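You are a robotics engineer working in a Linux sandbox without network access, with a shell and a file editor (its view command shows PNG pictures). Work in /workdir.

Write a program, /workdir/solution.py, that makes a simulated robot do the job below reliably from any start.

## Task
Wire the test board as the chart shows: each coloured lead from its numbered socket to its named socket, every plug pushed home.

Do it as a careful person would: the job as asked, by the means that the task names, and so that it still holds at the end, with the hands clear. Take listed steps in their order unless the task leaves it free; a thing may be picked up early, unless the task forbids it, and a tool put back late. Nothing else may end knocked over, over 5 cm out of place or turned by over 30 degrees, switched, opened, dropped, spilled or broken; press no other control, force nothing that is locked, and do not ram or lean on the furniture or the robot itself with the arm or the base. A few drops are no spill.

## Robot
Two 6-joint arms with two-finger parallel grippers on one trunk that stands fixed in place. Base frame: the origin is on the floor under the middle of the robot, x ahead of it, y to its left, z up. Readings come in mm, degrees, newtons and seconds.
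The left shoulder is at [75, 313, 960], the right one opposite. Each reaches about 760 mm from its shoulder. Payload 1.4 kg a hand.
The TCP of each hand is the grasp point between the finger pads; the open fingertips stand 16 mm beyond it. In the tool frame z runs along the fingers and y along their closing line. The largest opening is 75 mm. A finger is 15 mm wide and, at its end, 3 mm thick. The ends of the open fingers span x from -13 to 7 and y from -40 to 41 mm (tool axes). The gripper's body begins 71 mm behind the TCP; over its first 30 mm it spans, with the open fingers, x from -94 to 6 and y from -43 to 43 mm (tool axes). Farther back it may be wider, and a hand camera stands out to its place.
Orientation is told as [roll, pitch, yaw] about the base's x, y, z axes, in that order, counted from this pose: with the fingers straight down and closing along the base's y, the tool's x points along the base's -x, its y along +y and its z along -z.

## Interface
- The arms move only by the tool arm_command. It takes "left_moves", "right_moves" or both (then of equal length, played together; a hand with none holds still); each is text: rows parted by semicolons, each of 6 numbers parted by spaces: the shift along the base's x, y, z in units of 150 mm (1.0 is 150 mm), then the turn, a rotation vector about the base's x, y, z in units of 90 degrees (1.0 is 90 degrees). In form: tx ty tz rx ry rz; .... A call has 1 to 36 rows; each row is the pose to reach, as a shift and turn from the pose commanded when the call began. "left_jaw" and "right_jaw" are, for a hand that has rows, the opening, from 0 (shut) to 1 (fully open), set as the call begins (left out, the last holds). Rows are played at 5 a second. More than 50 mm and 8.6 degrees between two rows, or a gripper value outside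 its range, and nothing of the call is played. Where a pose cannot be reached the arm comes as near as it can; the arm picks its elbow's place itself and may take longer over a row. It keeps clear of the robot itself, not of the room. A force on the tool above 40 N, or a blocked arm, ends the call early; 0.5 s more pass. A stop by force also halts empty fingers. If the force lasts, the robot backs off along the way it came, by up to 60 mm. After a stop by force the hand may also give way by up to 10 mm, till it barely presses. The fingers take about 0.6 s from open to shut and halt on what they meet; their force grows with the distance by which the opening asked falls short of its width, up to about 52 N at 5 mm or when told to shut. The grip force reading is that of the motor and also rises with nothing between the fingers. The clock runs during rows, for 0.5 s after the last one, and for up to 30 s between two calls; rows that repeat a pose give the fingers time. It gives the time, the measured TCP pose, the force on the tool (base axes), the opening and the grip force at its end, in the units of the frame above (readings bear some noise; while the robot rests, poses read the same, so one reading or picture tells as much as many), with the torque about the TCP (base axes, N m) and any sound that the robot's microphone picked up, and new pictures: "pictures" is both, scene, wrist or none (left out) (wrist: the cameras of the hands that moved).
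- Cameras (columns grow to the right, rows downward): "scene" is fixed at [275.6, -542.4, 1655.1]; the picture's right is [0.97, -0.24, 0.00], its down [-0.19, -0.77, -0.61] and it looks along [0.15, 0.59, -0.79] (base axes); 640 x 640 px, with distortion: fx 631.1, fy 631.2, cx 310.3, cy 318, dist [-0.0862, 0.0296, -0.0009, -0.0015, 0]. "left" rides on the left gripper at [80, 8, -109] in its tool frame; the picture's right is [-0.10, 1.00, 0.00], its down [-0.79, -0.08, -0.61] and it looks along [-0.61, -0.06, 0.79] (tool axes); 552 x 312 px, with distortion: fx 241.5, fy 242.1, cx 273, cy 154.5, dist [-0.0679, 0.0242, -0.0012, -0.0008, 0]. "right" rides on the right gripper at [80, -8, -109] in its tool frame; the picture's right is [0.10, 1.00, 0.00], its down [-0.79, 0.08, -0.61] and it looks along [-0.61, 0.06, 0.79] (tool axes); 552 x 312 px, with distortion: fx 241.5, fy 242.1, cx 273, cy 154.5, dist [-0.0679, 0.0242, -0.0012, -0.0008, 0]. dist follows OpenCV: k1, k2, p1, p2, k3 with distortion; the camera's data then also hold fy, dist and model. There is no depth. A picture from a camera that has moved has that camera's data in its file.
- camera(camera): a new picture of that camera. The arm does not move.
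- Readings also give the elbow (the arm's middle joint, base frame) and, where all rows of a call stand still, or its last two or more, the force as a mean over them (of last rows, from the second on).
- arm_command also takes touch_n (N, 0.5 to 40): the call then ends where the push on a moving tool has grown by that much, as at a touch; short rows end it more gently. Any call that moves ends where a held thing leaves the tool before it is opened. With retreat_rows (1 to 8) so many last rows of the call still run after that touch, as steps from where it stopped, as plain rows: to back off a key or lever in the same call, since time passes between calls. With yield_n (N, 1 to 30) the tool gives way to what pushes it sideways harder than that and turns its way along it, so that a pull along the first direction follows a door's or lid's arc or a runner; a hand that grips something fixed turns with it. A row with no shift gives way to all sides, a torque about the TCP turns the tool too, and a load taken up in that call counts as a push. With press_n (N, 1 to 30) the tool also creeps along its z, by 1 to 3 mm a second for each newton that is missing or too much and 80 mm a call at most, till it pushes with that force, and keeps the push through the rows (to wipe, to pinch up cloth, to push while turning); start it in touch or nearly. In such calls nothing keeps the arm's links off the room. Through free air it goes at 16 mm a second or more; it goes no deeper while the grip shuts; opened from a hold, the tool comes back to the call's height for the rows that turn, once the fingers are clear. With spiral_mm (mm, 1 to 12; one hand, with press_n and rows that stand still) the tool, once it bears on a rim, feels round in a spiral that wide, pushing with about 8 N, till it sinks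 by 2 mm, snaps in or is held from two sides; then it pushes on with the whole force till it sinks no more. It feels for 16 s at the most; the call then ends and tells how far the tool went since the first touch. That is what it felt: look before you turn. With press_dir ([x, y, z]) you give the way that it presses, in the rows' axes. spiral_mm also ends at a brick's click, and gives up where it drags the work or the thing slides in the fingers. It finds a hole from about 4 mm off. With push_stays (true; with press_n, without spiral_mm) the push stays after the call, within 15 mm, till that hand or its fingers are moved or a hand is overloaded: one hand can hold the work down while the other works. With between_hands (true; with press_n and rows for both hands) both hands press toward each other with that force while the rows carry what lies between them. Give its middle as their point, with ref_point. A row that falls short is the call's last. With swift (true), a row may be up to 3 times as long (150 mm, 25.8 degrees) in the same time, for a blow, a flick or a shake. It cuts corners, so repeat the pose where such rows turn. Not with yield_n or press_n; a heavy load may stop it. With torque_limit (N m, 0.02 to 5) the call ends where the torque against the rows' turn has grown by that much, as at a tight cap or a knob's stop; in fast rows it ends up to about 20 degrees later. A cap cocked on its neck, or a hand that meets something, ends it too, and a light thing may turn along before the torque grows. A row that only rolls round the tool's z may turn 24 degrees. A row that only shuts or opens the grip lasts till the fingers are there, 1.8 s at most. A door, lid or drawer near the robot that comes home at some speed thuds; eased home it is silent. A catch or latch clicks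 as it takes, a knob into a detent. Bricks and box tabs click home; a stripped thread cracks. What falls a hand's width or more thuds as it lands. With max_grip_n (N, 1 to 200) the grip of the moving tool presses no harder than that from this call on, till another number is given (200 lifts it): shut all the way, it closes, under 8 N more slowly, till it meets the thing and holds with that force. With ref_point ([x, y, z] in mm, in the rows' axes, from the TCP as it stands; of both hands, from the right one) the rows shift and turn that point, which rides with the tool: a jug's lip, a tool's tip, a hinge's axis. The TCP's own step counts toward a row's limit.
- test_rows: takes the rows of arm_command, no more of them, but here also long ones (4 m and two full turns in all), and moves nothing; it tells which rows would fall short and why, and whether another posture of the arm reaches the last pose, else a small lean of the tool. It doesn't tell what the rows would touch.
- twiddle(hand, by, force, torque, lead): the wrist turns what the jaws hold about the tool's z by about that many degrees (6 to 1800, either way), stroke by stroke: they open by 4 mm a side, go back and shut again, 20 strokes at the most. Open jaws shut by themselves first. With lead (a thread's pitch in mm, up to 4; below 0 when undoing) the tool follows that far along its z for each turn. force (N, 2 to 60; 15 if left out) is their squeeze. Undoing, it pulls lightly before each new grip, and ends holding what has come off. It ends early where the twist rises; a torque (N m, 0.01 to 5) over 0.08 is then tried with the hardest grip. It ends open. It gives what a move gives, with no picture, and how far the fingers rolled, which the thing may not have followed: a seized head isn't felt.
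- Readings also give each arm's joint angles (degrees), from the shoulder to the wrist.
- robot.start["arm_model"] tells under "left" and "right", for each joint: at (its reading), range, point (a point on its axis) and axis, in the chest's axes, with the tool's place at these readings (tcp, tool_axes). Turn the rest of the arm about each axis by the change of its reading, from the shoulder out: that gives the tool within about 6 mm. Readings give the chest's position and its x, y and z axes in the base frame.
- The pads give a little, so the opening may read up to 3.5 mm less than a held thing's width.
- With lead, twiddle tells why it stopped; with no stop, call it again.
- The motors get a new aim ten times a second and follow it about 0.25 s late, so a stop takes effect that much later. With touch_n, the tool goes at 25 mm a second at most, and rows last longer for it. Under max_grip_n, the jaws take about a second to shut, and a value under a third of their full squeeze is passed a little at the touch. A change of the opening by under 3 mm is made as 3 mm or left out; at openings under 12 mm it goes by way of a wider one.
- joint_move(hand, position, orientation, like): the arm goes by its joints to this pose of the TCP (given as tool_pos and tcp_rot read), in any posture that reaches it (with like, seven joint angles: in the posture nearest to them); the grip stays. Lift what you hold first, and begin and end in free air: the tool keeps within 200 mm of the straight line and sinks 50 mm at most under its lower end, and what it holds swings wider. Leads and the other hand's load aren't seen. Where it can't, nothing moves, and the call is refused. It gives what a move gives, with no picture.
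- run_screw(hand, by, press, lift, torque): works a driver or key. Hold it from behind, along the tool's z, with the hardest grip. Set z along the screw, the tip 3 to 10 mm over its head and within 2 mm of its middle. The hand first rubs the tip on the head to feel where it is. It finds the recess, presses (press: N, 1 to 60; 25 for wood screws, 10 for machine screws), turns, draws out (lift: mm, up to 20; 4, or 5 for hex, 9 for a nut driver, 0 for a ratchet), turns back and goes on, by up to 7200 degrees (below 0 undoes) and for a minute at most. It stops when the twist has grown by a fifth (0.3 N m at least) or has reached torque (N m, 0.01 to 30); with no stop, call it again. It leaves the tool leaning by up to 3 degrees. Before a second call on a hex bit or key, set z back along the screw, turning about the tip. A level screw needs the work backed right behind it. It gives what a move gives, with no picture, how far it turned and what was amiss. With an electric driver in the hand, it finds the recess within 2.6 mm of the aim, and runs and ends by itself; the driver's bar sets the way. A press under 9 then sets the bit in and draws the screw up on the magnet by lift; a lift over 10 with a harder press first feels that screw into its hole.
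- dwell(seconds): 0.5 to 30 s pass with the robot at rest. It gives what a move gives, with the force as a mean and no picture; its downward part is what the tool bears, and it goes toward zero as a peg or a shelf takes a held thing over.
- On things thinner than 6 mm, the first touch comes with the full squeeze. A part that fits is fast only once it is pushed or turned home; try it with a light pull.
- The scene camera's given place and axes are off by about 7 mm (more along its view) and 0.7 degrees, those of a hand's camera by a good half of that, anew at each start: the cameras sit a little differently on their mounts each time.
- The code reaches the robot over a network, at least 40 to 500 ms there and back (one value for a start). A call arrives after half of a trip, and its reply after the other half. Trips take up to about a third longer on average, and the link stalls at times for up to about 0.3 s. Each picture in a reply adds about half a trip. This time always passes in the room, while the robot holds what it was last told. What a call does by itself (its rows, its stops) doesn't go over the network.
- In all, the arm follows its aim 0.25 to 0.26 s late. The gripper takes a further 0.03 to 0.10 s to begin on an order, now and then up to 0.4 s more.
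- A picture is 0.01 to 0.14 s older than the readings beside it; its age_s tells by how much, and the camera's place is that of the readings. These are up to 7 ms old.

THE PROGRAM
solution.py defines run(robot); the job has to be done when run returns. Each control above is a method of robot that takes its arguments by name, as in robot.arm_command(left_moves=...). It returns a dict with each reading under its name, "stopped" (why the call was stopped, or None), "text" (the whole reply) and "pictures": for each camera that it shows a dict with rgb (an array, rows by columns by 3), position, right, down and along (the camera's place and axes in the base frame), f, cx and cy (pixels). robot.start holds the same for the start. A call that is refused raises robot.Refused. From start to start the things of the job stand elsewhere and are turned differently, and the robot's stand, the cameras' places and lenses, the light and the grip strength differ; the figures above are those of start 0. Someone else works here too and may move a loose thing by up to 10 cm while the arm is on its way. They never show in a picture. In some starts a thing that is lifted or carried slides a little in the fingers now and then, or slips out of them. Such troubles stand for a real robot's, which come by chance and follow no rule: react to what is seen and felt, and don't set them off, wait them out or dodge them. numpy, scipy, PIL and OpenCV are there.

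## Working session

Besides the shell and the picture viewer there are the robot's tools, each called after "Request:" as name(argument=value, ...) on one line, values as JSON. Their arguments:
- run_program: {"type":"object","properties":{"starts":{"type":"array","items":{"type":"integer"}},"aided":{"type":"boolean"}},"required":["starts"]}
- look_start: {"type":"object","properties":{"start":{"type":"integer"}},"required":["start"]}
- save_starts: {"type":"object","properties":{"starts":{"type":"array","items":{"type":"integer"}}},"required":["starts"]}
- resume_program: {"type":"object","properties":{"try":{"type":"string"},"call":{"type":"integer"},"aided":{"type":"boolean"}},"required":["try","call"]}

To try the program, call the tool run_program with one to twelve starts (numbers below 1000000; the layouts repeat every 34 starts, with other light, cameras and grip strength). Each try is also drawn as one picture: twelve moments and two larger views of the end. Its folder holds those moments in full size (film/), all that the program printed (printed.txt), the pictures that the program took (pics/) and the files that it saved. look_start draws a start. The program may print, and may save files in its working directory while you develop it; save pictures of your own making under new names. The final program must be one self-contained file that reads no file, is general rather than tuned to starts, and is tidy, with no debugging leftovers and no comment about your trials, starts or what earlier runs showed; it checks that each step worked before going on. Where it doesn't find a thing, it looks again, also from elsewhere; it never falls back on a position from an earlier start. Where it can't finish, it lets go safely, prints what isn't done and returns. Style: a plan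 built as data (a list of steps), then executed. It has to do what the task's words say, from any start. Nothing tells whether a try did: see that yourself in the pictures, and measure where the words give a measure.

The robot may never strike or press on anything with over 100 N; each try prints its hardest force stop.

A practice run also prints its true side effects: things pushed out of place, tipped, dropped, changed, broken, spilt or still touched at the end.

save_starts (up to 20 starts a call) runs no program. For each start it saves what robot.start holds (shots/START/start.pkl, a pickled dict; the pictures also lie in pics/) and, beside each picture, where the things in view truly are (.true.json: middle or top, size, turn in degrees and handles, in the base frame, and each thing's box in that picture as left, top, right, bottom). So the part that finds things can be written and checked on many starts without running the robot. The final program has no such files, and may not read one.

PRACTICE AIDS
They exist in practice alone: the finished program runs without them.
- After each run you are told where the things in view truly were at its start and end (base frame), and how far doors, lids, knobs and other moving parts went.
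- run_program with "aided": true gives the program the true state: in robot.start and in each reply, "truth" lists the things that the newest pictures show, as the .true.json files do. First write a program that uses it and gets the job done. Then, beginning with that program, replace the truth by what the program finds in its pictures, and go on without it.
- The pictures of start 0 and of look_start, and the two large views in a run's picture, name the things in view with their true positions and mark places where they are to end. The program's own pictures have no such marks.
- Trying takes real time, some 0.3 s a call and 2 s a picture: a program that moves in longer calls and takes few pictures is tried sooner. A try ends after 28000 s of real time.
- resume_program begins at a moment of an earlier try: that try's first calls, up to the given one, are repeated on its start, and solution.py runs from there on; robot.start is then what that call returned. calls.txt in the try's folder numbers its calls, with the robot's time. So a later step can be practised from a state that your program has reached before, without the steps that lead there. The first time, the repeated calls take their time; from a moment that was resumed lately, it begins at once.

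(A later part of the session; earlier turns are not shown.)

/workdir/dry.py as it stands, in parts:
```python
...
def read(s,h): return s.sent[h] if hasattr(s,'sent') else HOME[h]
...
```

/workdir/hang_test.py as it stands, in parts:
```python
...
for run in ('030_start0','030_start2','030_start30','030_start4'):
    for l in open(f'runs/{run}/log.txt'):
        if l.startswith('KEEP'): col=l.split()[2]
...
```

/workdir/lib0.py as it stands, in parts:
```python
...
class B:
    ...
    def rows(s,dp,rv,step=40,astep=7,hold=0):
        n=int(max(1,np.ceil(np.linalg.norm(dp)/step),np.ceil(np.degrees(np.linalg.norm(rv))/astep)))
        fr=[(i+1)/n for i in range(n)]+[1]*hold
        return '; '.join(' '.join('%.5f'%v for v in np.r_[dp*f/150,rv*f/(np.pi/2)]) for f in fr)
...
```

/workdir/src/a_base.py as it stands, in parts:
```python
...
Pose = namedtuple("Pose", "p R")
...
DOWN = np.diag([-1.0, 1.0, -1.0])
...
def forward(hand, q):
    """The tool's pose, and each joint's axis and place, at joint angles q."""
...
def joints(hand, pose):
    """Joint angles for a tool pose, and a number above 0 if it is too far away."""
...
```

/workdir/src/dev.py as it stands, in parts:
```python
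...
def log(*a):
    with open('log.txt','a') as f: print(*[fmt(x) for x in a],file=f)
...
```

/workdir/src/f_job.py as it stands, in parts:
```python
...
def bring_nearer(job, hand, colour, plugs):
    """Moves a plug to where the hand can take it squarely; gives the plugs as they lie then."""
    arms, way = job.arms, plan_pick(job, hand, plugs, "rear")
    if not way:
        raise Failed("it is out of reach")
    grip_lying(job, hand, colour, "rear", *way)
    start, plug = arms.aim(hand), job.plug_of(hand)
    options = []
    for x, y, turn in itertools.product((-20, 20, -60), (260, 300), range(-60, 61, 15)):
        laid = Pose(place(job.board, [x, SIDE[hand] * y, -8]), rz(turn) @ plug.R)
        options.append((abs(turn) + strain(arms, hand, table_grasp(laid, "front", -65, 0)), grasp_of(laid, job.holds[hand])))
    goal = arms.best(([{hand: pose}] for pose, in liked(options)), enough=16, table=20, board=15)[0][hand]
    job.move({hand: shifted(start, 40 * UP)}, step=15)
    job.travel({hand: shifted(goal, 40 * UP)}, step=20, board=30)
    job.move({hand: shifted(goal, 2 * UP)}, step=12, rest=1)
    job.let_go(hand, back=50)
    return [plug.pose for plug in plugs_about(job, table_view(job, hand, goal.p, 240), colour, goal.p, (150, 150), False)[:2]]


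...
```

```bash
cd /workdir && cat > t2.py <<'EOF'
exec(open('T.py').read())
import re,collections
C=collections.Counter(); rows=[]
for run in glob.glob('runs/030*')+glob.glob('runs/028*'):
    for l in open(run+'/log.txt'):
        if l.startswith('KEEP'): step=l.split()[1]
        if 'out of reach' in l and l.startswith('  mv'):
            vs=[np.array(eval(x)) for x in re.findall(r'\[[-0-9., ]+\]',l)[:3]]
            why=re.sub(r'[-0-9.]+','#',l.split('can')[1])[:95]; C[why]+=1
            h='left' if l.split()[1]=='l' else 'right'
            ps=Pose(vs[0],Rotation.from_euler('xyz',vs[1],degrees=True).as_matrix()@DOWN)
            q=joints(h,ps)[0]; pl=forward(h,q)[2]
            rows.append((why[-40:],step[:5],h[0],q.round().astype(int).tolist(),'wrist',pl[4].round().astype(int).tolist(),'tcp',vs[0].round().astype(int).tolist()))
for k,v in C.most_common(): print(v,k)
seen=set()
for r in sorted(rows):
    k=(r[0],r[2],tuple(np.array(r[5])//25))
    if k not in seen: seen.add(k); print(r[0][-24:].strip(),*r[1:])
EOF
python3 t2.py | cut -c1-150 | head -50
```

```text
14 : row # (row #: the arm would meet the robot's body; short by # mm and # degrees)", 'stops so f
9 : row # (row #: the arm would meet the other arm; short by # mm and # degrees)', 'stops so far:
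8 : row # (row #: the arm would meet the robot's body; short by # mm and # degrees)"]

2 : row # (row #: the arm would meet the other arm; short by # mm and # degrees)']

1 : row # (row #: the arm 
egrees)', 'stops so far: catch l [26, -3, 123, -63, 43, -95] wrist [340, 165, 1190] tcp [409, 30, 1272]
egrees)', 'stops so far: plug_ l [42, 33, 119, -12, 123, 31] wrist [342, 47, 938] tcp [441, 55, 798]
egrees)', 'stops so far: plug_ l [50, 16, 131, -3, 125, 38] wrist [267, 56, 981] tcp [363, 58, 838]
egrees)', 'stops so far: plug_ r [48, 5, 106, 28, 114, 12] wrist [289, -46, 1137] tcp [381, -34, 992]
y # mm and # degrees)"] pick_ r [54, 18, 136, 9, 71, -48] wrist [225, -70, 944] tcp [217, -40, 774]
y # mm and # degrees)"] pick_ r [54, 18, 137, 9, 71, -49] wrist [224, -71, 942] tcp [216, -42, 773]
y # mm and # degrees)"] plug_ l [11, -29, 167, -8, 98, 7] wrist [213, 270, 999] tcp [313, 269, 859]
y # mm and # degrees)"] plug_ l [39, -4, 158, -16, 120, 28] wrist [225, 168, 973] tcp [322, 172, 831]
y # mm and # degrees)"] plug_ r [53, 9, 142, -5, 126, 39] wrist [228, -81, 977] tcp [323, -80, 834]
: row # (row #: the arm pick_ r [8, 85, 14, 68, 62, -63] wrist [606, -227, 935] tcp [618, -182, 770]
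y # mm and # degrees)'] caugh l [31, 18, 124, -9, 108, 15] wrist [365, 119, 1004] tcp [462, 107, 862]
y # mm and # degrees)'] caugh r [33, 11, 125, -53, 58, 6] wrist [360, -107, 1094] tcp [430, 48, 1067]
# degrees)", 'stops so f end l [54, 18, 132, 1, 125, 44] wrist [242, 47, 962] tcp [326, 51, 812]
# degrees)", 'stops so f pick_ r [59, 17, 132, -1, 131, 45] wrist [224, -31, 969] tcp [322, -33, 828]
# degrees)", 'stops so f pick_ r [59, 18, 131, 0, 131, 45] wrist [225, -30, 970] tcp [323, -32, 829]
# degrees)", 'stops so f plug_ l [16, 16, 153, -35, 103, 13] wrist [301, 231, 932] tcp [393, 233, 786]
# degrees)", 'stops so f plug_ l [16, 19, 154, -40, 104, 12] wrist [301, 229, 923] tcp [397, 233, 780]
# degrees)", 'stops so f plug_ l [43, 4, 148, -7, 120, 33] wrist [240, 130, 975] tcp [326, 135, 826]
# degrees)", 'stops so f plug_ l [45, -7, 152, -3, 123, 35] wrist [217, 143, 998] tcp [313, 145, 855]
# degrees)", 'stops so f plug_ l [52, 7, 142, -4, 128, 42] wrist [227, 86, 979] tcp [324, 91, 838]
```

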